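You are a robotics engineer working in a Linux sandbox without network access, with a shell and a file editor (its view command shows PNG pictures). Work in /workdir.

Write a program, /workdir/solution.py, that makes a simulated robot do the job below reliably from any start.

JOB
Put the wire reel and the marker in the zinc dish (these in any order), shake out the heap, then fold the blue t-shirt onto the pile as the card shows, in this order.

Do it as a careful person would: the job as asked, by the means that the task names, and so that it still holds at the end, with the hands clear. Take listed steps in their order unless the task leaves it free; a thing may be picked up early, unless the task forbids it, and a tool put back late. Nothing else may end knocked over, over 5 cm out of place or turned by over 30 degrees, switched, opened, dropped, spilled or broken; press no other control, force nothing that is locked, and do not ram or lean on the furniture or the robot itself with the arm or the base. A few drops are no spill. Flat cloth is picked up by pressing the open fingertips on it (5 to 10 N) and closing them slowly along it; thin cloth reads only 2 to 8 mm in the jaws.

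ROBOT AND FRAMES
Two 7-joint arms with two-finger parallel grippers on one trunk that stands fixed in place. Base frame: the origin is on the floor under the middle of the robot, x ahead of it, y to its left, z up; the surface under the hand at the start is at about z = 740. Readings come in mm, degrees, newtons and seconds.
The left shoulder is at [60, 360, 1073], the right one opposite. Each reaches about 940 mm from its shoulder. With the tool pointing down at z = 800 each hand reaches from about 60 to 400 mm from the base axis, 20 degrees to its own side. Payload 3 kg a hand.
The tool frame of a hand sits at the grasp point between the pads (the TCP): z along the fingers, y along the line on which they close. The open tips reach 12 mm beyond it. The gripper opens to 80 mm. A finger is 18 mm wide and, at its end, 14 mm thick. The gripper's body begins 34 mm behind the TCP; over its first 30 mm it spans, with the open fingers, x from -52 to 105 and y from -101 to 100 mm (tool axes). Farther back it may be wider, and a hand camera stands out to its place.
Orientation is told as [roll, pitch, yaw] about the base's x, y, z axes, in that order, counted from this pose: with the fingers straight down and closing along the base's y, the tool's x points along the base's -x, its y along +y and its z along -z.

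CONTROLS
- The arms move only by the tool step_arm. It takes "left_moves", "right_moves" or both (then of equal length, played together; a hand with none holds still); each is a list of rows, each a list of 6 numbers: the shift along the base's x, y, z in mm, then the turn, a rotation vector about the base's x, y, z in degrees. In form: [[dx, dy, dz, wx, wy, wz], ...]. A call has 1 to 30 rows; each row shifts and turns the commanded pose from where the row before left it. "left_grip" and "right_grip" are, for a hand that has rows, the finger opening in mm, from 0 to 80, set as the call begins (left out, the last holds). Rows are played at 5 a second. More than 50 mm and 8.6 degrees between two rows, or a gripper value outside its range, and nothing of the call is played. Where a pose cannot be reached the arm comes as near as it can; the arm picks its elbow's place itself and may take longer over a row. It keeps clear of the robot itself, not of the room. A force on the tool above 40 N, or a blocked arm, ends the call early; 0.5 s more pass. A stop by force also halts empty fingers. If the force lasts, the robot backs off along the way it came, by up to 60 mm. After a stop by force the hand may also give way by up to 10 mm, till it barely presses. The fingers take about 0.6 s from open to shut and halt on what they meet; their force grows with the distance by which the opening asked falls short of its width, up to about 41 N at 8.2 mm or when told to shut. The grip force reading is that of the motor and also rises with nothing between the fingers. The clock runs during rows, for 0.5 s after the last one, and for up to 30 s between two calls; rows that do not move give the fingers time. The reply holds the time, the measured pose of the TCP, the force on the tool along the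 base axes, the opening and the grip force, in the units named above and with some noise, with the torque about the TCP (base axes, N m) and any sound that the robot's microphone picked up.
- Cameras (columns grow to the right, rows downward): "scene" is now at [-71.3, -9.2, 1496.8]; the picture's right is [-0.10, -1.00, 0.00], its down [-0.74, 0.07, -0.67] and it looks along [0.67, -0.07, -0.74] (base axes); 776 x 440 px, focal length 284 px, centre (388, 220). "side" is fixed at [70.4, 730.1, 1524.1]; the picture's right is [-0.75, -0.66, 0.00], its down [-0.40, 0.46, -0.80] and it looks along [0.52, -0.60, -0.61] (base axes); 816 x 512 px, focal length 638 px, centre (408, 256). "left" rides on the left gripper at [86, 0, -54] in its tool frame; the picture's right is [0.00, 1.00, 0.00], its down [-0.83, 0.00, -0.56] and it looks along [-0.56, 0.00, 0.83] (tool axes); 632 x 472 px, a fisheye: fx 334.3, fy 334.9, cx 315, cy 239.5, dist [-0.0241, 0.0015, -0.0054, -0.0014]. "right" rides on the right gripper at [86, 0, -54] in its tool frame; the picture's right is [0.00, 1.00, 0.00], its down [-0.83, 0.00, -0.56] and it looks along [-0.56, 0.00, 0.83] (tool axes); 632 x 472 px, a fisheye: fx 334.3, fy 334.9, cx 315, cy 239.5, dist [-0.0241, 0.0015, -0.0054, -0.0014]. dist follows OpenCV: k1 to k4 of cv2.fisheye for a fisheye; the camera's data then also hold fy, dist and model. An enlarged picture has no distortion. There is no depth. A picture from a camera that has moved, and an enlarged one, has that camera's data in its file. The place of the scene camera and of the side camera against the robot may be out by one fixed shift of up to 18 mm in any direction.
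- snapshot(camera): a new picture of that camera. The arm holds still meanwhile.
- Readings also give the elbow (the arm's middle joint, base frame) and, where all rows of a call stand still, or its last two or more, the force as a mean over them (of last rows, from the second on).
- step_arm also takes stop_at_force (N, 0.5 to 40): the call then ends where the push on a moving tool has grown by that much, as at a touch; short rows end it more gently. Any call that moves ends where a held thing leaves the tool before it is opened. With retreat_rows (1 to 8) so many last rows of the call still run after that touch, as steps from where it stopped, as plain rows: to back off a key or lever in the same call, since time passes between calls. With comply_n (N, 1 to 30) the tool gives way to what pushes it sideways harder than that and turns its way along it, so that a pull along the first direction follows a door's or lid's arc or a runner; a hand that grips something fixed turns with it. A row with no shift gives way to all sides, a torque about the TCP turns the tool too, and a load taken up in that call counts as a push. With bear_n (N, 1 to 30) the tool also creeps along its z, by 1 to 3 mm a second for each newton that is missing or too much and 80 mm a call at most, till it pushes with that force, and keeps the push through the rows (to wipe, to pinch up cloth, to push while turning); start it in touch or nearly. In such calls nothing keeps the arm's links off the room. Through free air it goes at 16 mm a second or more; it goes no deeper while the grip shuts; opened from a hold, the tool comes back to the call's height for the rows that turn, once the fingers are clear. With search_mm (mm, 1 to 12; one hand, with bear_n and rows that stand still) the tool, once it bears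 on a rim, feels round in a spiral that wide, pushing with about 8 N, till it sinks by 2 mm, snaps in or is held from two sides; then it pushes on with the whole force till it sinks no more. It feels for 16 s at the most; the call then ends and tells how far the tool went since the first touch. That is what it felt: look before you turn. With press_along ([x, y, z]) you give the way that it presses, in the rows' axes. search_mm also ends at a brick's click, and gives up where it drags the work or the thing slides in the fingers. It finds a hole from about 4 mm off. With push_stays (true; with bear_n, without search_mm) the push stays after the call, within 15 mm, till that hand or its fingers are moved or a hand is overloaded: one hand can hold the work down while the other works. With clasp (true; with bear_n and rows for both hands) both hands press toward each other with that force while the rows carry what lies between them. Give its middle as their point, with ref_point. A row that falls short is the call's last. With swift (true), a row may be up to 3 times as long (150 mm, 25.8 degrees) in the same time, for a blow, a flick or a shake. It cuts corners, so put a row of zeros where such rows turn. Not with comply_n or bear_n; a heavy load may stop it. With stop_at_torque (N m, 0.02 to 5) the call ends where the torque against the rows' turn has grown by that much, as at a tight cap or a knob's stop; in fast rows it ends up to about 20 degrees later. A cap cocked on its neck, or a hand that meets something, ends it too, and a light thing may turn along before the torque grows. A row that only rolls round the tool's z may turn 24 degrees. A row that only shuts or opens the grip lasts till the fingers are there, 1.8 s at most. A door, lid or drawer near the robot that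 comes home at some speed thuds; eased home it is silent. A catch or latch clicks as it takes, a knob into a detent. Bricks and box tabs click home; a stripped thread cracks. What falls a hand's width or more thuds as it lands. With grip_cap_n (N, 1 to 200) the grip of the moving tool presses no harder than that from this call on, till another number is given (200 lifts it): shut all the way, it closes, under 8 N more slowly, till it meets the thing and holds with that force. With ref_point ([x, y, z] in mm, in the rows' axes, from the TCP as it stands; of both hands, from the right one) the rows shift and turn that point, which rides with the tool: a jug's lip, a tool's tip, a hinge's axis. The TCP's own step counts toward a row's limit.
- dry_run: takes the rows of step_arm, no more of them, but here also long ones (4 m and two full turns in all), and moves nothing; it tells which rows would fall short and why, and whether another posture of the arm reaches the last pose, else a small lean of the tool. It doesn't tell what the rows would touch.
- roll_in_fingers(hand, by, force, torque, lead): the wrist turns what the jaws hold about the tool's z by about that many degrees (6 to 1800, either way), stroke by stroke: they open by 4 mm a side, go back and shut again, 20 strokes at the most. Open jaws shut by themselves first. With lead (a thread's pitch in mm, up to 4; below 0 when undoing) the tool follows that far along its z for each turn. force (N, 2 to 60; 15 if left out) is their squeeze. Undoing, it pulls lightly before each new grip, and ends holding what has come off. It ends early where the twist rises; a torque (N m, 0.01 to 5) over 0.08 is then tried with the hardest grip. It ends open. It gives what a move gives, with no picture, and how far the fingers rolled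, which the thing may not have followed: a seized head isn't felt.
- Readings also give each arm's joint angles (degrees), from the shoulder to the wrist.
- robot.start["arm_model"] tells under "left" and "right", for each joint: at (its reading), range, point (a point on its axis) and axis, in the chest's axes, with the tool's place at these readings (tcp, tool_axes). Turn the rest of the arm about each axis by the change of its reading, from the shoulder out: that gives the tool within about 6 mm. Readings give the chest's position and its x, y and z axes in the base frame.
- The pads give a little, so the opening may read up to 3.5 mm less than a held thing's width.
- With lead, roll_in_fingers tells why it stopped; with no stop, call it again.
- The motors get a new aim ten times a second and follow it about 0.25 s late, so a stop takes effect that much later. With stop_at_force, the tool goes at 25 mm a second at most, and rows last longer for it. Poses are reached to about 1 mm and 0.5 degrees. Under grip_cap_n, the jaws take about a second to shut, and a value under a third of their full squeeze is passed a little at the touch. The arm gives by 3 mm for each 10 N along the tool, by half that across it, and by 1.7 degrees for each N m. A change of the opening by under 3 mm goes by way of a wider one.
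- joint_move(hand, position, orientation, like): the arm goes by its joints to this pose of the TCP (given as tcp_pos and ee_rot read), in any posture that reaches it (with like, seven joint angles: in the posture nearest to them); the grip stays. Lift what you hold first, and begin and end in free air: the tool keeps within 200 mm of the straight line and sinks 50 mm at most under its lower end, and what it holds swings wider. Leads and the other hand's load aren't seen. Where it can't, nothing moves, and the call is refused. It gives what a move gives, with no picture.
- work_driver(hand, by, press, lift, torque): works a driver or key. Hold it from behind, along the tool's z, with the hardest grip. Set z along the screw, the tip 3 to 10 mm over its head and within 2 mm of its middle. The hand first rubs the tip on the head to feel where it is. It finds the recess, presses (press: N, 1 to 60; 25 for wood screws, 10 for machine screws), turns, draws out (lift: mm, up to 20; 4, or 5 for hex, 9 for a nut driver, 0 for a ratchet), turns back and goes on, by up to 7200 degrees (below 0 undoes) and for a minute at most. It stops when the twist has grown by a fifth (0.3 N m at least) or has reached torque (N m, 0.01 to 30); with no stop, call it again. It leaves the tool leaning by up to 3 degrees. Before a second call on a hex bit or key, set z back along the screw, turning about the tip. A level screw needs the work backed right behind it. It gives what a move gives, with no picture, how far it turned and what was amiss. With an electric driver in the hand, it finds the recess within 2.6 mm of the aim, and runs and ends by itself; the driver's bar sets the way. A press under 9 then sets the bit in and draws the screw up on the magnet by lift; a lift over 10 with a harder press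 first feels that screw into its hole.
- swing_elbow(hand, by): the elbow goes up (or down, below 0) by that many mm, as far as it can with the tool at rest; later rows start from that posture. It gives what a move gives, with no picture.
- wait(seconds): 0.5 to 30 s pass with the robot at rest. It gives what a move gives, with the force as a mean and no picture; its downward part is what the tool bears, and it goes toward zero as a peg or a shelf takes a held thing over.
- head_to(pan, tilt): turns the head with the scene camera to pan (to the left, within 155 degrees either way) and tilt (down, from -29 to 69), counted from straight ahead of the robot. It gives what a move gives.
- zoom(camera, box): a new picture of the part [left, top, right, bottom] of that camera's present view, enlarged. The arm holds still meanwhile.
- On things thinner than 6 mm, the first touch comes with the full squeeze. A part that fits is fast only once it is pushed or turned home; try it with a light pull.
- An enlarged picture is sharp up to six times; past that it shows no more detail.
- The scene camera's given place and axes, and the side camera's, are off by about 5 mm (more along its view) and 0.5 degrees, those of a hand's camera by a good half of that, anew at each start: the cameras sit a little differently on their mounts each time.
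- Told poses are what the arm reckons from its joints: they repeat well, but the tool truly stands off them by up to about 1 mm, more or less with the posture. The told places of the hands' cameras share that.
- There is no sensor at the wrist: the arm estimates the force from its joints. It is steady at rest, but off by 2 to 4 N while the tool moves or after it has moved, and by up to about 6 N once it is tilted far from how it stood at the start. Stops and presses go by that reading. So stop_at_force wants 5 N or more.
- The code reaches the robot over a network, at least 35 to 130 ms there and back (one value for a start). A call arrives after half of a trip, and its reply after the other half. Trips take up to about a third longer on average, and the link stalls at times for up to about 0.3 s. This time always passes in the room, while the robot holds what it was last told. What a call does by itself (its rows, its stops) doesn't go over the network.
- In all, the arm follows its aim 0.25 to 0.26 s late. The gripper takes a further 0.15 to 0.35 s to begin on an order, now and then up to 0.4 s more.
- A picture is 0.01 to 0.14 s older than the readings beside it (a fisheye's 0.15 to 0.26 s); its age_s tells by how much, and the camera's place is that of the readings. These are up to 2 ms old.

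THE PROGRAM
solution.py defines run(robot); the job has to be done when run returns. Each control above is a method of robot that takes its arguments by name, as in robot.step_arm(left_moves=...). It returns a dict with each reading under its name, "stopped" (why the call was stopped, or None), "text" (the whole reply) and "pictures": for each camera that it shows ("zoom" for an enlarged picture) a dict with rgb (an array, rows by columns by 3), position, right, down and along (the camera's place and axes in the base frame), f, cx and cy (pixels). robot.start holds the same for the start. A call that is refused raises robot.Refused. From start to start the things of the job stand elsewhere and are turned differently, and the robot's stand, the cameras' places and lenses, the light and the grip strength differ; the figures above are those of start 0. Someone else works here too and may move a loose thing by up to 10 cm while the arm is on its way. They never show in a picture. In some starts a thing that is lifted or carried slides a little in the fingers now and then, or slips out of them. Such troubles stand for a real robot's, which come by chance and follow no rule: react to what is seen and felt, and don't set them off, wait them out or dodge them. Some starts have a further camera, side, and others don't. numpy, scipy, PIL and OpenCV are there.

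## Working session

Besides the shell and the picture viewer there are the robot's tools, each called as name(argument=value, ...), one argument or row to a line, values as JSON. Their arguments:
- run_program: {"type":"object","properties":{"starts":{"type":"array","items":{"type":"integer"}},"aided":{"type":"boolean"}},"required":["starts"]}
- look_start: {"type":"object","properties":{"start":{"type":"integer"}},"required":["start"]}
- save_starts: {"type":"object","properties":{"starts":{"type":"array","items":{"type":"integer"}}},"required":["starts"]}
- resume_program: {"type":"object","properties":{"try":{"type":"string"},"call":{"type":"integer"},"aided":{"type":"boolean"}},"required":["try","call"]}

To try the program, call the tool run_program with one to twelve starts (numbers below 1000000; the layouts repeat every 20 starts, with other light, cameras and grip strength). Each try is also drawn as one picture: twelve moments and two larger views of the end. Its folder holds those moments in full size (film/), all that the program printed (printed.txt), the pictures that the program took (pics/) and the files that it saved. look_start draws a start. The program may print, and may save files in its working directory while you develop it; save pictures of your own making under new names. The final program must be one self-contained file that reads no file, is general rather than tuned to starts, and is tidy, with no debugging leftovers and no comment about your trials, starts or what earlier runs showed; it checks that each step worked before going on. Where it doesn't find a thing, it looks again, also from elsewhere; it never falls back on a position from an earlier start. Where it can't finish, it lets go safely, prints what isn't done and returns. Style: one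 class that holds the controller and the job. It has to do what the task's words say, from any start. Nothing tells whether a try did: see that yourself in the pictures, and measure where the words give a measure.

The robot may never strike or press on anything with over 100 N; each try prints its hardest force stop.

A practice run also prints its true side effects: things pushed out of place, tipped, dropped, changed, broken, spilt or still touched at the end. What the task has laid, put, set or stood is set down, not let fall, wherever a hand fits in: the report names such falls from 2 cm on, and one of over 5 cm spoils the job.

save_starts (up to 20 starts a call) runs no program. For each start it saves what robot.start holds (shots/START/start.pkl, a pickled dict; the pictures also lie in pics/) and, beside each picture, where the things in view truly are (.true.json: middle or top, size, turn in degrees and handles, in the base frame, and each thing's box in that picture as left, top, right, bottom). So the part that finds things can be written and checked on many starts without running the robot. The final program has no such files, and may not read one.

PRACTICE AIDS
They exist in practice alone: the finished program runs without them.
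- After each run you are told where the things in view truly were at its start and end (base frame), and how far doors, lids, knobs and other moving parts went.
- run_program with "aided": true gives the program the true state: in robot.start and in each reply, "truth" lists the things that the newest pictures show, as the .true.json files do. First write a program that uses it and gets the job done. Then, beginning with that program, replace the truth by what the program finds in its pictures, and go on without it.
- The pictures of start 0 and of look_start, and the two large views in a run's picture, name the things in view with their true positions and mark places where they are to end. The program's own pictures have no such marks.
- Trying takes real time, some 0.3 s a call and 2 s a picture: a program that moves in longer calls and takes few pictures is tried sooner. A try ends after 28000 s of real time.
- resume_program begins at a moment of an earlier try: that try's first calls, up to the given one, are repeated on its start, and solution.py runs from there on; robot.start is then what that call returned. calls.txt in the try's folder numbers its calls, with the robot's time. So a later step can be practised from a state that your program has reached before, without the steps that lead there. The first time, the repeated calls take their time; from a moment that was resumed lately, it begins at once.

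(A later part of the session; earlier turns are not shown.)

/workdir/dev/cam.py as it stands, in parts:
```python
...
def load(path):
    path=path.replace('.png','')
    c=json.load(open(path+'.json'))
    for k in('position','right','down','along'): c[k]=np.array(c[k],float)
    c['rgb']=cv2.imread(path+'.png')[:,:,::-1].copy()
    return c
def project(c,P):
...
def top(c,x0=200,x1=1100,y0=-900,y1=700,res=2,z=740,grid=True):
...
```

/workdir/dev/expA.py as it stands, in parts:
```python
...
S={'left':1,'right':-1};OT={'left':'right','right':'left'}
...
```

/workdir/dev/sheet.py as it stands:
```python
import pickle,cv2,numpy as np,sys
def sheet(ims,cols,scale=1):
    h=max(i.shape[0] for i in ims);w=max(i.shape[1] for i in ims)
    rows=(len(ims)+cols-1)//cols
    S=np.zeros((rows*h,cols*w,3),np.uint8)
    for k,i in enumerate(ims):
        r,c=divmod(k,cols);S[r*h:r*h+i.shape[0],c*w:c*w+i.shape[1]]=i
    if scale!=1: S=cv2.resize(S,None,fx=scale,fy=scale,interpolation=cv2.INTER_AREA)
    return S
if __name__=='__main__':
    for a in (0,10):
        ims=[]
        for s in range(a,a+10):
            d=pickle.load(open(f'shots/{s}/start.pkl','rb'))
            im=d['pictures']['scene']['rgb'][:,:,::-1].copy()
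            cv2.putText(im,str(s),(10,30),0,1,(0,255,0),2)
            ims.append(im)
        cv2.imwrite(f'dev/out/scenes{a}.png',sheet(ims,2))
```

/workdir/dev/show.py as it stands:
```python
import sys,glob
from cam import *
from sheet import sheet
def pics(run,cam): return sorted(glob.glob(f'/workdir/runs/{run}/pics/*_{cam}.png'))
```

View /workdir/dev/out/a.png

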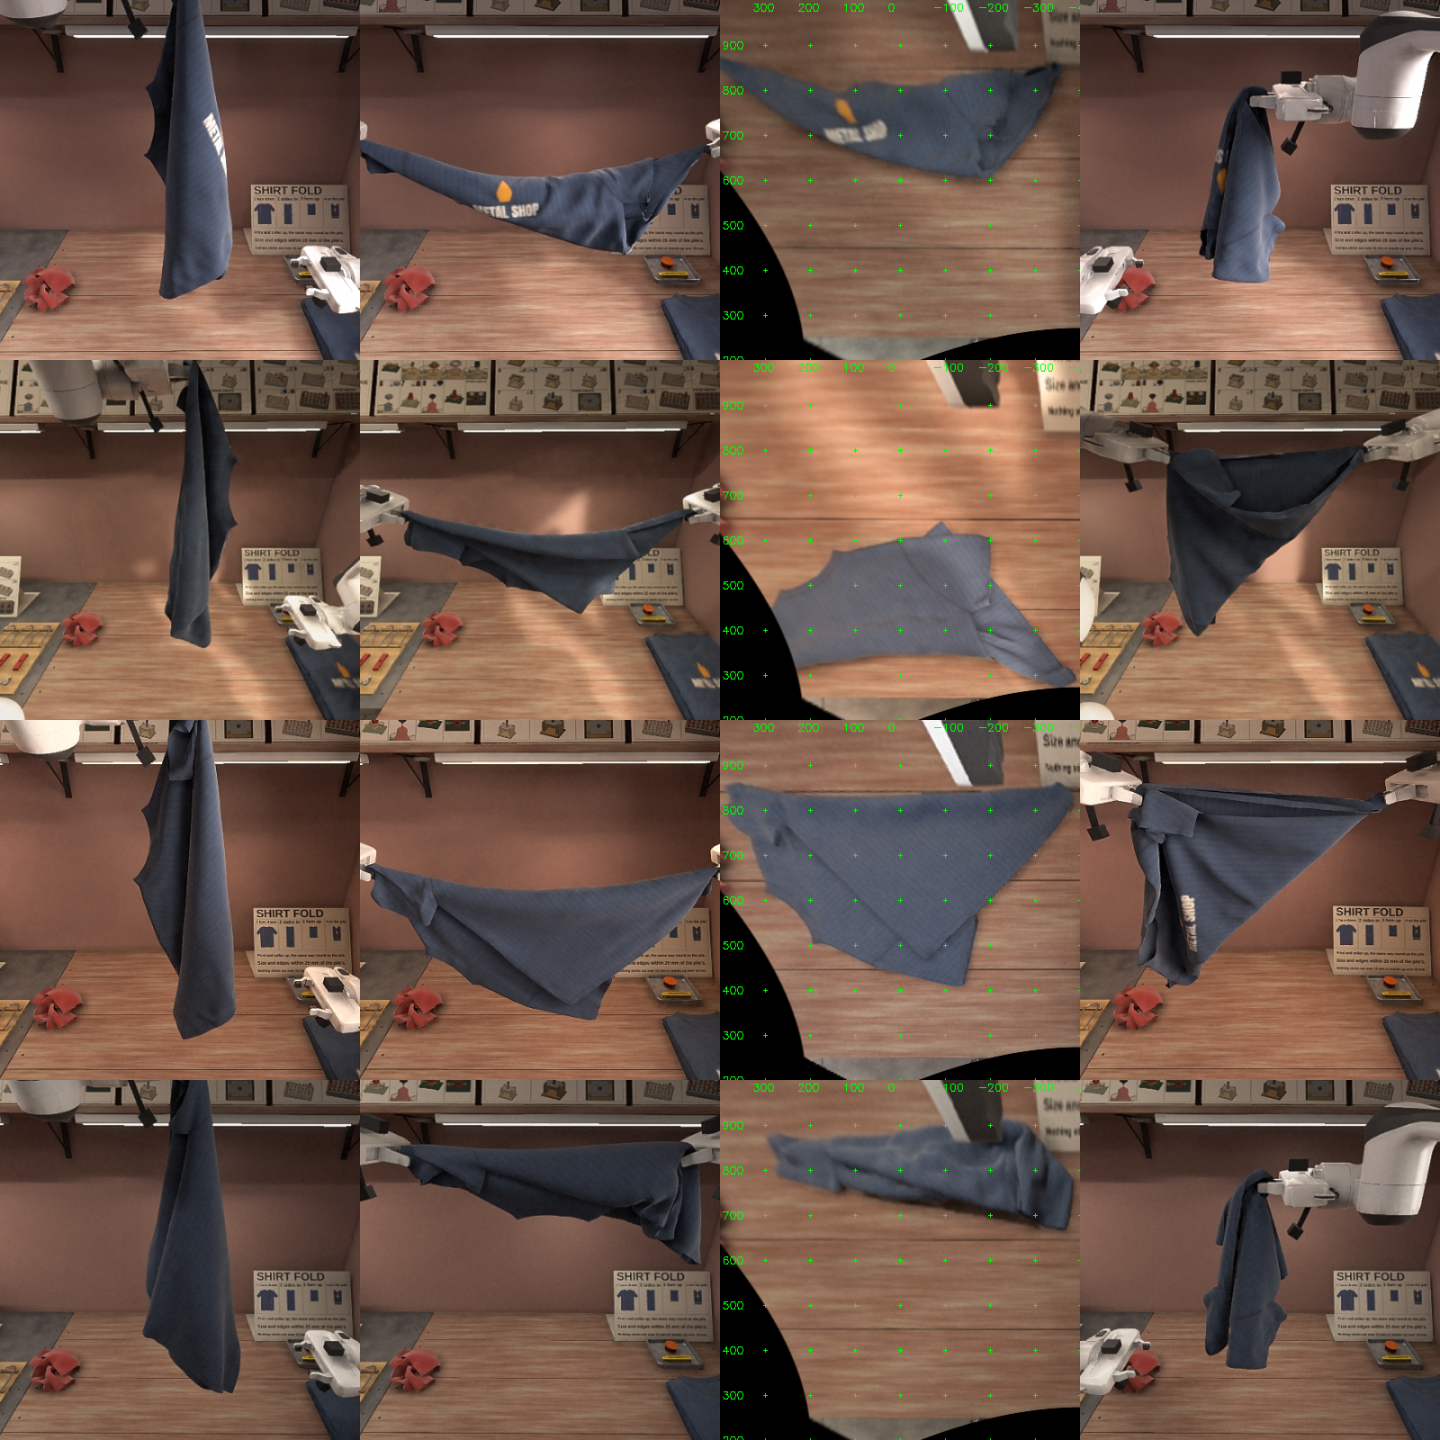

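```bash
mkdir -p /workdir/dev/sim; cd /workdir/dev/sim; cat > jit.py <<'E'
"""Tiny Python-subset -> x86-64 compiler. Types: int, float (a vec4; scalars are broadcast), arrays 'V' 'F' 'I'."""
import ast, inspect, ctypes, mmap, struct, textwrap, numpy as np
IT=[0,1,2,6,7,8]      # int temporaries
IV=[3,12,13,14,15,9,10,11]
NT=7                  # xmm temporaries 0..6
class C:
    def __init__(s,fn):
        s.g=fn.__globals__; s.f=ast.parse(textwrap.dedent(inspect.getsource(fn))).body[0]
        s.args=[(a.arg,a.annotation.value) for a in s.f.args.args]
        s.reg={}; s.use={}; s.gen()
        u=sorted(s.use,key=lambda k:-s.use[k])
        s.reg=dict(zip([k for k in u if s.ty[k]=='f'],range(NT,32)))
        s.reg.update(zip([k for k in u if s.ty[k]!='f'],IV))
        s.gen()
    def e(s,*b): s.b+=bytes(b)
    def modrm(s,r,m):
        if isinstance(m,int): s.e(0xC0|(r&7)<<3|m&7); return
        if m[0]=='c': s.e((r&7)<<3|5); s.cf.append((len(s.b),m[1])); s.b+=b'\0'*4; return
        b,i,sc,d=m
        s.e(0x80|(r&7)<<3|4, (sc<<6)|((4 if i is None else i&7)<<3)|b&7); s.b+=struct.pack('<i',d)
    def xb(s,m,v=False):
        if isinstance(m,int): return (m>>4&1 if v else 0),m>>3&1
        if m[0]=='c': return 0,0
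        return (0 if m[1] is None else m[1]>>3),m[0]>>3
    def I(s,op,r,m,w=1):
        X,B=s.xb(m); s.e(0x40|w<<3|(r>>3)<<2|X<<1|B,*op); s.modrm(r,m)
    def V(s,op,r,v,m,mm=1,pp=0,w=0,imm=None):
        X,B=s.xb(m,True)
        if imm is not None and not isinstance(m,int): assert m[0]!='c'
        s.e(0x62,(~r>>3&1)<<7|(1-X)<<6|(1-B)<<5|(~r>>4&1)<<4|mm,w<<7|(~v&15)<<3|4|pp,(~v>>4&1)<<3,op); s.modrm(r,m)
        if imm is not None: s.e(imm)
    def const(s,*v):
        k=struct.pack('<4f',*(v*4)[:4]) if not isinstance(v[0],bytes) else v[0]
        return ('c',s.cs.setdefault(k,len(s.cs)))
    def loc(s,n):
        s.use[n]=s.use.get(n,0)+5**s.depth
        if n in s.reg: return s.reg[n]
        return (4,None,0,16*s.slot.setdefault(n,len(s.slot)))
    def label(s): s.nl+=1; return s.nl
    def mark(s,l): s.lab[l]=len(s.b)
    def jmp(s,l,cc=None):
        s.e(0xE9) if cc is None else s.e(0x0F,0x80|cc)
        s.jf.append((len(s.b),l)); s.b+=b'\0'*4
    def cval(s,n):
        if isinstance(n,ast.Constant): return n.value
        if isinstance(n,ast.Name) and n.id not in s.ty: return s.g[n.id]
        if isinstance(n,ast.UnaryOp) and isinstance(n.op,ast.USub):
            v=s.cval(n.operand); return None if v is None else -v
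    def t(s,n):
        c=s.cval(n)
        if c is not None: return 'i' if isinstance(c,int) else 'f'
        if isinstance(n,ast.Name): return s.ty[n.id]
        if isinstance(n,ast.Subscript): return 'i' if s.ty[n.value.id]=='I' else 'f'
        if isinstance(n,ast.UnaryOp): return s.t(n.operand)
        if isinstance(n,ast.BinOp): return 'f' if isinstance(n.op,ast.Div) or 'f' in(s.t(n.left),s.t(n.right)) else 'i'
        f=n.func.id
        if f in('min','max'): return 'f' if 'f' in map(s.t,n.args) else 'i'
        return 'i' if f=='int' else 'f'
    def addr(s,n,d):
        k=s.ty[n.value.id]; ix=n.slice; off=0
        if isinstance(ix,ast.BinOp) and isinstance(ix.op,ast.Add) and s.cval(ix.right) is not None: off=s.cval(ix.right); ix=ix.left
        r=s.ir(ix,d)
        if k=='V': s.I([0x8D],IT[d],(r,r,0,0)); r=IT[d]
        b=s.loc(n.value.id)
        if not isinstance(b,int): s.I([0x8B],IT[d+1],b); b=IT[d+1]
        return (b,r,3 if k=='V' else 2,off*(16 if k=='V' else 4))
    def ir(s,n,d,x=0):
        if isinstance(n,ast.Name) and n.id in s.ty:
            l=s.loc(n.id)
            if isinstance(l,int): return l
        return s.ie(n,d,x)
    def ie(s,n,d,x=0):
        assert s.t(n)!='f',ast.dump(n)
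        r=IT[d]; c=s.cval(n)
        if c is not None: s.I([0xC7],0,r); s.b+=struct.pack('<i',c)
        elif isinstance(n,ast.Name): s.I([0x8B],r,s.loc(n.id))
        elif isinstance(n,ast.Subscript): s.I([0x63],r,s.addr(n,d))
        elif isinstance(n,ast.UnaryOp): s.ie(n.operand,d,x); s.I([0xF7],3,r)
        elif isinstance(n,ast.BinOp):
            s.ie(n.left,d,x); o=type(n.op).__name__
            if o in('LShift','RShift'): s.I([0xC1],4 if o=='LShift' else 7,r); s.e(s.cval(n.right))
            else: s.I({'Add':[3],'Sub':[0x2B],'Mult':[0x0F,0xAF],'BitAnd':[0x23],'BitOr':[0x0B],'BitXor':[0x33]}[o],r,s.ir(n.right,d+1,x))
        elif n.func.id=='int': s.V(0x2C,r,0,s.fr(n.args[0],NT-2 if x==0 else x,d),pp=2,w=1)
        else:
            s.ie(n.args[0],d,x); q=s.ir(n.args[1],d+1,x); s.I([0x3B],r,q); s.I([0x0F,0x4F if n.func.id=='min' else 0x4C],r,q)
        return r
    def fm(s,n,x,d):
        c=s.cval(n)
        if c is not None: return s.const(float(c))
        if isinstance(n,ast.Name) and s.ty[n.id]=='f': return s.loc(n.id)
        if isinstance(n,ast.Subscript) and s.ty[n.value.id]=='V': return s.addr(n,d)
        return s.fe(n,x,d)
    def fr(s,n,x,d):
        m=s.fm(n,x,d)
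        if isinstance(m,int): return m
        s.V(0x10,x,0,m); return x
    def perm(s,r,m,k): s.V(4,r,0,m,mm=3,pp=1,imm=k)
    def fe(s,n,x,d):
        assert x<NT,'expression too deep: '+ast.unparse(n)
        if s.t(n)=='i': s.V(0x2A,x,x,s.ir(n,d,x),pp=2,w=1); s.perm(x,x,0)
        elif isinstance(n,ast.Subscript): s.V(0x18,x,0,s.addr(n,d),mm=2,pp=1)
        elif isinstance(n,ast.UnaryOp): s.V(0x57,x,s.fr(n.operand,x,d),s.const(-0.0))
        elif isinstance(n,ast.BinOp):
            a=s.fr(n.left,x,d); s.V({'Add':0x58,'Sub':0x5C,'Mult':0x59,'Div':0x5E}[type(n.op).__name__],x,a,s.fm(n.right,x+(a==x),d))
        else:
            f=n.func.id; a=s.fr(n.args[0],x,d)
            if f in('min','max'): s.V(0x5D if f=='min' else 0x5F,x,a,s.fm(n.args[1],x+1,d))
            elif f=='dot':
                assert x+1<NT
                s.V(0x59,x,a,s.fm(n.args[1],x+1,d)); s.perm(x+1,x,0xB1); s.V(0x58,x,x,x+1); s.perm(x+1,x,0x4E); s.V(0x58,x,x,x+1)
            elif f=='cross':
                assert x+3<NT
                b=s.fr(n.args[1],x+1,d); s.perm(x+2,b,0xC9); s.V(0x59,x+2,x+2,a); s.perm(x+3,a,0xC9); s.V(0x59,x+3,x+3,b); s.V(0x5C,x,x+2,x+3); s.perm(x,x,0xC9)
            elif f=='sqrt': s.V(0x51,x,0,a)
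            elif f=='rsqrt': s.V(0x4E,x,0,a,mm=2,pp=1)
            elif f=='rcp': s.V(0x4C,x,0,a,mm=2,pp=1)
            elif f=='floor': s.V(8,x,0,a,mm=3,pp=1,imm=9)
            elif f=='abs': s.V(0x54,x,a,s.const(b'\xff\xff\xff\x7f'*4))
            elif f in 'XYZW': s.perm(x,a,0x55*'XYZW'.index(f))
            elif f=='float':
                if a!=x: s.V(0x10,x,0,a)
            else: raise NameError(f)
        return x
    def cond(s,n,l,when):
        if isinstance(n,ast.UnaryOp): return s.cond(n.operand,l,not when)
        if isinstance(n,ast.BoolOp):
            if isinstance(n.op,ast.Or)==when:
                for v in n.values: s.cond(v,l,when)
            else:
                k=s.label()
                for v in n.values[:-1]: s.cond(v,k,not when)
                s.cond(n.values[-1],l,when); s.mark(k)
            return
        assert len(n.ops)==1
        a,b,o=n.left,n.comparators[0],type(n.ops[0]).__name__
        if 'f' in(s.t(a),s.t(b)):
            s.V(0x2E,s.fr(a,0,0),0,s.fm(b,1,0)); cc={'Lt':2,'GtE':3,'Eq':4,'NotEq':5,'LtE':6,'Gt':7}[o]
        else:
            s.I([0x3B],s.ir(a,0),s.ir(b,1)); cc={'Lt':12,'GtE':13,'Eq':4,'NotEq':5,'LtE':14,'Gt':15}[o]
        s.jmp(l,cc if when else cc^1)
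    def assign(s,t,v):
        if isinstance(t,ast.Name):
            k=s.ty.get(t.id) or s.t(v)
            if k=='f': r=s.fr(v,0,0); s.ty[t.id]=k; s.V(0x11,r,0,s.loc(t.id))
            else: r=s.ir(v,0); s.ty[t.id]=k; s.I([0x89],r,s.loc(t.id))
        else:
            k=s.ty[t.value.id]
            if k=='I': r=s.ir(v,0); s.I([0x89],r,s.addr(t,1),w=0)
            else: r=s.fr(v,0,0); s.V(0x11,r,0,s.addr(t,0),pp=2 if k=='F' else 0)
    def block(s,B):
        for n in B:
            if isinstance(n,ast.Assign): s.assign(n.targets[0],n.value)
            elif isinstance(n,ast.AugAssign): s.assign(n.target,ast.BinOp(n.target,n.op,n.value))
            elif isinstance(n,ast.If):
                a,b=s.label(),s.label(); s.cond(n.test,a,False); s.block(n.body)
                if n.orelse: s.jmp(b)
                s.mark(a); s.block(n.orelse); s.mark(b)
            elif isinstance(n,(ast.For,ast.While)):
                a,b,c=s.label(),s.label(),s.label()
                if isinstance(n,ast.For):
                    r=list(n.iter.args)
                    if len(r)==1: r=[ast.Constant(0)]+r
                    if len(r)==2: r.append(ast.Constant(1))
                    end=ast.Name(f'_e{a}'); s.assign(end,r[1]); s.assign(n.target,r[0]); test=ast.Compare(n.target,[ast.Lt()],[end])
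                else: test=n.test
                s.depth+=1; s.cond(test,c,False); s.mark(a); s.loops.append((b,c)); s.block(n.body); s.loops.pop(); s.mark(b)
                if isinstance(n,ast.For): s.assign(n.target,ast.BinOp(n.target,ast.Add(),r[2]))
                s.cond(test,a,True); s.mark(c); s.depth-=1
            elif isinstance(n,ast.Continue): s.jmp(s.loops[-1][0])
            elif isinstance(n,ast.Break): s.jmp(s.loops[-1][1])
            elif isinstance(n,ast.Return): s.ie(n.value,0); s.jmp(0)
            elif not isinstance(n,(ast.Expr,ast.Pass)): raise SyntaxError(ast.dump(n))
    def gen(s):
        s.b=bytearray(); s.cs={}; s.cf=[]; s.jf=[]; s.lab={}; s.nl=0; s.slot={}; s.depth=0; s.loops=[]; s.ty=dict(s.args)
        s.e(0x53,0x41,0x54,0x41,0x55,0x41,0x56,0x41,0x57,0x55,0x48,0x89,0xE5,0x48,0x81,0xEC,0,0x0F,0,0,0x48,0x83,0xE4,0xC0)
        for k,(n,t) in enumerate(s.args):
            if t=='f': s.V(0x18,0,0,(7,None,0,8*k),mm=2,pp=1); s.V(0x11,0,0,s.loc(n))
            else: s.I([0x8B],0,(7,None,0,8*k)); s.I([0x89],0,s.loc(n))
        s.block(s.f.body); s.mark(0)
        assert len(s.slot)<230
        s.e(0x48,0x89,0xEC,0x5D,0x41,0x5F,0x41,0x5E,0x41,0x5D,0x41,0x5C,0x5B,0xC3)
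        while len(s.b)%16: s.e(0x90)
        base=len(s.b)
        for k in s.cs: s.b+=k
        for p,l in s.jf: s.b[p:p+4]=struct.pack('<i',s.lab[l]-p-4)
        for p,i in s.cf: s.b[p:p+4]=struct.pack('<i',base+16*i-p-4)
def jit(fn):
    c=C(fn); m=mmap.mmap(-1,len(c.b),prot=7); m.write(bytes(c.b))
    f=ctypes.CFUNCTYPE(ctypes.c_int64,ctypes.c_char_p)(ctypes.addressof(ctypes.c_char.from_buffer(m)))
    fmt='<'+''.join('f4x' if t=='f' else 'q' for _,t in c.args); T=[t for _,t in c.args]
    def call(*a):
        v=[]
        for x,t in zip(a,T,strict=True):
            if t in 'VFI':
                assert x.dtype==(np.int32 if t=='I' else np.float32) and x.flags.c_contiguous,(t,x.dtype)
                x=x.ctypes.data
            v.append(x)
        return f(struct.pack(fmt,*v))
    call.m=m
    return call
if __name__=='__main__':
    @jit
    def test(P:'V',Q:'V',O:'V',S:'F',J:'I',n:'i',k:'f'):
        c=0
        for i in range(n):
            a=P[i];b=Q[J[i]]
            O[i]=cross(a,b)*k-a/sqrt(dot(b,b))
            S[i]=max(X(a),abs(Z(b)))+i
            if S[i]>3.5 and not (i==7 or i>=9): c+=min(i,5)*2+int(floor(Y(a)*10))
        return c
    P=np.random.randn(10,4).astype('f');Q=np.random.randn(10,4).astype('f');P[:,3]=Q[:,3]=0
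    O=P*0;S=np.zeros(10,'f');J=np.arange(10,dtype=np.int32)[::-1].copy()
    r=test(P,Q,O,S,J,10,2.);b=Q[J,:3]
    print(abs(O[:,:3]-(np.cross(P[:,:3],b)*2-P[:,:3]/np.linalg.norm(b,axis=1)[:,None])).max(),abs(S-np.maximum(P[:,0],abs(b[:,2]))-np.arange(10)).max())
    print(r,sum(min(i,5)*2+int(np.floor(P[i,1]*10)) for i in range(9) if S[i]>3.5 and i!=7))
E
python3 jit.py
```

```text
0.0 2.384185791015625e-07
22 22
```

```bash
cd /workdir/dev; python3 - <<'E'
from show import *
d='../runs/007_start14/pics/'
a=top(load(pics('007_start14','side')[2]),x0=350,x1=900,y0=-420,y1=420,res=1.0)
c=load('../runs/007_start5/pics/063_scene')
# rectify the hem-held shirt on the plane x=470
ys=np.arange(320,-320,-1.3);zs=np.arange(1530,800,-1.3)
Z,Y=np.meshgrid(zs,ys,indexing='ij')
uv=project(c,np.stack([np.full(Y.shape,480.),Y,Z],-1)).astype('f')
b=cv2.remap(c['rgb'],uv[...,0],uv[...,1],1)[:,:,::-1].copy()
b=np.clip(b*1.6,0,255).astype('uint8')
for z in range(800,1600,100):
    cv2.putText(b,str(z),(0,int((1530-z)/1.3)),0,.4,(0,255,0))
    for y in range(-300,301,100): cv2.drawMarker(b,(int((320-y)/1.3),int((1530-z)/1.3)),(0,255,0),0,5)
cv2.imwrite('out/a.png',np.hstack([a[:550],b[:550]]))
E
```

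```text
(no output)
```

View /workdir/dev/out/a.png

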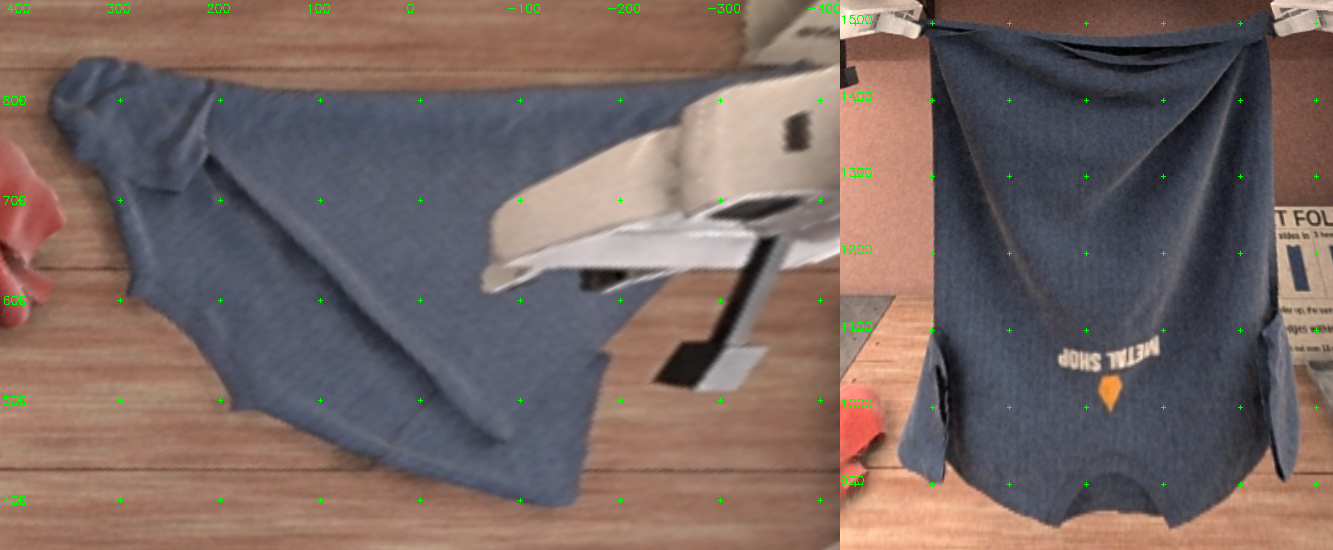

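```bash
cd /workdir; ls; ls dev dev/sim dev/out runs; cat dev/lib.py; cat dev/expA.py
```

```text
dev
pics
runs
shots
solution.py
start0
dev:
cam.py
expA.py
lg.sh
lib.py
mk.sh
out
sheet.py
show.py
sim
var.py

dev/out:
a.png
scenes0.png
scenes10.png

dev/sim:
jit.py

runs:
002_start3
003_start3
004_start0
004_start1
004_start2
004_start4
005_start1
006_start1
006_start2
007_start1
007_start10
007_start11
007_start12
007_start13
007_start14
007_start15
007_start2
007_start3
007_start5
007_start6
007_start7
import numpy as np, time, pickle, cv2
from scipy.spatial.transform import Rotation as Rot
R0=np.diag([-1.,1,-1])
def ori(yaw=0,pitch=0,roll=0):
    return Rot.from_euler('xyz',[roll,pitch,yaw],degrees=True).as_matrix()
def frame(z,x):
    """fingers along z, camera side toward x"""
    z=np.array(z,float);z/=np.linalg.norm(z);x=np.array(x,float);x=x-z*(x@z);x/=np.linalg.norm(x)
    return np.stack([x,np.cross(z,x),z],1)@R0.T
def A(*a): return np.array(a,float)
LOG=open('log.txt','w',buffering=1)
def P(*a): print(*a,file=LOG)
class X:
    def __init__(s,robot):
        s.r=robot; s.o=dict(robot.start); s.t0=time.time(); s.tl=s.o.get('time_s',0); s.n=0
        if 'left_tcp_pos' not in s.o: s.o.update(robot.wait(seconds=0.5))
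    def pos(s,h): return np.array(s.o[h+'_tcp_pos'],float)
    def rot(s,h): return Rot.from_euler('xyz',s.o[h+'_ee_rot'],degrees=True).as_matrix()
    def log(s,tag='',hs=('left','right')):
        o=s.o
        P(f"[{o['time_s']:.1f} +{o['time_s']-s.tl:.1f}|{time.time()-s.t0:.0f}] {tag}",*[f"{h[0]}:{np.round(s.pos(h)).astype(int).tolist()} r{np.round(o[h+'_ee_rot']).astype(int).tolist()} F{np.round(o[h+'_wrist_force']).astype(int).tolist()} w{o[h+'_gripper_width']} g{o[h+'_gripper_force']:.0f} q{np.round(o[h+'_joint angles']).astype(int).tolist()}".replace(', ',',') for h in hs])
        s.tl=o['time_s']
    def call(s,tag='',**k):
        o=s.r.step_arm(**k); s.o.update(o); hs=[h for h in('left','right') if h+'_moves' in k]
        s.log(f"{tag}({len(k[hs[0]+'_moves'])})",hs)
        ex=[l for l in o['text'].split('\n') if not l.startswith(('time_s','left_','right_','chest','head','left joints','right joints'))]
        if ex: P('     ',ex)
        return o
    def go(s,tag='',step=45,turn=8,grip=None,hold=0,**k):
        """left=/right= lists of waypoints (p,R or None)"""
        W={h:k.pop(h) for h in('left','right') if h in k}
        W={h:(w if isinstance(w,list) else [w]) for h,w in W.items()}
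        cur={h:(s.pos(h),s.rot(h)) for h in W}
        rows={h:[] for h in W}
        for i in range(max(len(w) for w in W.values())):
            d={}
            for h,w in W.items():
                p,R=w[min(i,len(w)-1)]
                p=cur[h][0] if p is None else np.array(p,float);R=cur[h][1] if R is None else R
                d[h]=np.r_[p-cur[h][0],Rot.from_matrix(R@cur[h][1].T).as_rotvec(degrees=True)]
                cur[h]=(p,R)
            n=max(1,*[int(np.ceil(max(np.linalg.norm(v[:3])/step,np.linalg.norm(v[3:])/turn))) for v in d.values()])
            for h in W: rows[h]+=[(d[h]/n).tolist()]*n
        for h in W: rows[h]+=[[0]*6]*hold
        n=len(next(iter(rows.values())))
        for a in range(0,n,30):
            kk=dict(k)
            for h in W:
                kk[h+'_moves']=rows[h][a:a+30]
                if grip is not None: 
                    g=grip.get(h) if isinstance(grip,dict) else grip
                    if g is not None: kk[h+'_grip']=g
            o=s.call(tag,**kk)
            if o['stopped']: break
        return o
    def fast(s,tag='',step=140,turn=24,**k): return s.go(tag,step=step,turn=turn,swift=True,**k)
    def grip(s,h,w,n=1,**k):
        hs=[h] if isinstance(h,str) else h
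        for h in hs: k[h+'_moves']=[[0]*6]*n;k[h+'_grip']=w
        return s.call(f'grip {w}',**k)
    def snap(s,c):
        o=s.r.snapshot(camera=c)
        if 'truth' in o: s.o['truth']=o['truth']
        return o['pictures'][c]
    def head(s,p,t):
        s.o.update(s.r.head_to(pan=p,tilt=t)); s.log(f'head {p} {t}',())
    def zoom(s,c,box):
        o=s.r.zoom(camera=c,box=box)
        if 'truth' in o: s.o['truth']=o['truth']
        return o['pictures']['zoom']
    def truth(s,n):
        for t in s.o['truth']:
            if t['name']==n: return t
    def shirt(s):
        t=s.truth('blue t-shirt')
        if t: P('    shirt',np.array(t['own_corners']+[t['neck']],int).tolist(),'top',t['top_z'],'open',t['lies_open'])
        return t
import glob
S={'left':1,'right':-1};OT={'left':'right','right':'left'}
def inward(h,phi=0,back=0):
    s=S[h];c,n=np.cos(np.radians(phi)),np.sin(np.radians(phi))
    return ori(0,back)@frame([0,-s*c,-n],[0,s*n,-c])
def tidy(x):
    m=x.truth('marker');r=x.truth('wire reel');d=A(*x.truth('odds dish')['top'])
    p=A(*r['centre'])
    x.fast('over reel',left=([420,450,1150],inward('left',30)),right=(p+[0,0,260],ori()))
    x.go('down',right=(p+[0,0,4],None))
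    x.grip('right',0)
    x.go('carry',right=[(p+[0,0,260],None),(d+[25,0,260],ori(0,-10)),(d+[25,0,21],None)])
    x.grip('right',62)
    p=A(*m['centre'])
    x.go('over marker',right=[(d+[25,0,150],None),(p+[0,0,150],ori(m['yaw'])),(p+[0,0,6],None)])
    x.grip('right',0)
    x.go('carry',right=[(p+[0,0,150],None),(d+[-32,0,150],ori(90)),(d+[-32,0,17],None)])
    x.grip('right',30)
    x.go('up',right=[(d+[-32,0,200],None)])
def corners(x,fake):
    x.snap('scene')
    if DRY: return np.array(fake,float)
    return np.array(x.shirt()['own_corners'],float)
def airgrab(x,G,c):
    s=S[G]
    x.snap(G)
    g=c+[0,0,25]
    g[2]=max(g[2],865)
    x.fast('approach',**{G:[(g+[0,s*150,0],inward(G)),(g+[0,-s*5,0],None)]},grip=80,step=100)
    x.snap(G)
    x.grip(G,0)
    x.snap(G)
def swap(x,G,top):
    H=OT[G];s=S[G];L=np.linalg.norm(x.pos(G)-x.pos(H))
    x.fast('level',**{G:([480,s*.35*L,1400],inward(G)),H:([480,-s*.35*L,1300],inward(H))},step=110)
    x.fast('let go',**{H:[(None,None),(None,None),([480,-s*400,1300],None),([480,-s*330,1000],None)],G:[(None,None),(None,None),([480,s*.3*L,1500],None),([480,0,top],None)]},grip={H:80},step=110,hold=3)
def stretch(x,L,z):
    x.fast('spread',left=([480,L/2-30,z],inward('left',20)),right=([480,-L/2+30,z],inward('right',20)),step=110)
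    x.go('taut',left=([480,L/2+10,z],None),right=([480,-L/2-10,z],None),step=10,stop_at_force=6)
    x.snap('scene');x.snap('side');x.shirt()
    return (x.pos('left')[1]-x.pos('right')[1])/2-5
def lay(x,w,hang,away):
    def at(px,z,phi,back): return {h:([px,S[h]*w,z],inward(h,phi,back)) for h in S}
    if away: pts=[at(280,760+hang,30,0),at(290,700+hang,40,0),at(560,740+hang*.45,70,-10),at(760,810,90,-20),at(830,775,90,-25)]
    else: pts=[at(760,770+hang,20,-30),at(780,700+hang,30,-30),at(560,740+hang*.5,70,0),at(380,820,90,15),at(290,785,90,25)]
    x.fast('to start',**{h:pts[0][h] for h in S},step=110)
    x.go('lay',**{h:[p[h] for p in pts[1:]] for h in S},step=60,turn=20,swift=True)
    x.fast('let go',**{h:[(None,None),(None,None),(x.pos(h)+[0,0,90],None),([420,S[h]*400,1150],ori())] for h in S},grip=50,step=110)
    x.head(0,50);x.snap('scene');x.snap('left');x.snap('right');x.snap('side');x.shirt()
def pinch(x,pts,yaws,w=50):
    R={h:ori(yaws[h],np.interp(pts[h][0],[280,400,720,850],[25,0,0,-25])) for h in pts}
    x.fast('over',**{h:[([*pts[h][:2],860],R[h]),([*pts[h][:2],768],None)] for h in pts},grip=w,step=110)
    x.call('bear',**{h+'_moves':[[0]*6]*5 for h in pts},bear_n=7)
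    x.call('shut',**{h+'_moves':[[0]*6] for h in pts},**{h+'_grip':0 for h in pts},bear_n=7)
    for h in pts: x.snap(h)
def run(robot):
    x=X(robot);v=VAR[tuple(robot.start['left_tcp_pos'])];P('variant',v)
    if v=='pile':
        def pl():
            x.snap('scene');x.snap('right');T=[t for t in x.o['truth'] if 'folded' in t['name']];P(T);return T
        x.fast('a',right=([420,-400,1150],ori()),left=([420,400,1150],ori()));x.head(0,50)
        c=A(*max(pl(),key=lambda t:t['centre'][2])['centre'])
        x.go('over',right=[([c[0],c[1],900],ori()),([c[0],c[1],810],None)],grip=60)
        x.go('touch',right=([c[0],c[1],770],None),step=5,stop_at_force=6)
        x.call('drag',right_moves=[[0,10,0,0,0,0]]*8,bear_n=10)
        x.go('up',right=([c[0],c[1],1050],None),grip=0)
        c=A(*max(pl(),key=lambda t:t['centre'][2])['centre'])
        x.go('side',right=[([c[0],c[1]+190,900],ori()),([c[0],c[1]+190,760],None)])
        x.go('push',right=([c[0],c[1]+120,760],None),step=5,stop_at_force=15)
        x.go('up',right=[([c[0],c[1]+200,760],None),([c[0],c[1]+100,1050],None)]);pl()
        return
    p=A(*x.shirt()['centre'])
    if not DRY: tidy(x)
    x.fast('over heap',left=([480,330,1000],inward('left')),right=[(p+[0,0,260],inward('right',90)),(p+[0,0,260 if DRY else 70],None)],grip=80)
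    x.grip('right',0)
    x.fast('lift',right=[(p+[0,0,400],None),([480,0,1450],inward('right'))],hold=3)
    x.head(0,25)
    c=corners(x,[[480,0,1050]]*4);b=2+int(np.argmin(c[2:,2]))
    airgrab(x,'left',c[b]);swap(x,'left',1660)
    c=corners(x,[[480,0,860]]*4)
    a=int(np.argmin(c[:2,2]))
    P('b',b,'a',a)
    kind,away=v
    if kind=='AC':
        airgrab(x,'right',c[a]);swap(x,'right',1660)
        c=corners(x,[[480,0,1170]]*4)
        airgrab(x,'left',c[1-a]);L,hang=450,720
    else:
        k,L,hang={'BA':(a,790,470),'BD':(5-b,740,520),'BC':(1-a,580,620)}[kind]
        airgrab(x,'right',c[k])
    if not DRY: L=np.linalg.norm(x.pos('left')-x.pos('right'))
    w=stretch(x,L,1500 if hang>600 else 1350)
    lay(x,w,hang,away)
    if kind!='AC':
        c=corners(x,[[500,200,740],[500,-200,740]])[:2]
        c=c[np.argsort(-c[:,1])]
        m=A(500,0,740) if DRY else A(*x.shirt()['centre'])
        pts={h:q+(m-q)/np.linalg.norm(m-q)*22 for h,q in zip(S,c)}
        if all(250<q[0]<860 and S[h]*q[1]>-200 for h,q in pts.items()) and np.linalg.norm(c[0]-c[1])>240:
            pinch(x,pts,{'left':-45,'right':45})
            x.fast('lift',**{h:[(x.pos(h)+[0,0,150],None),([480,S[h]*200,1500],inward(h,20))] for h in S},step=110)
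            x.head(0,25)
            w=stretch(x,450,1500)
            lay(x,w,720,away)
```

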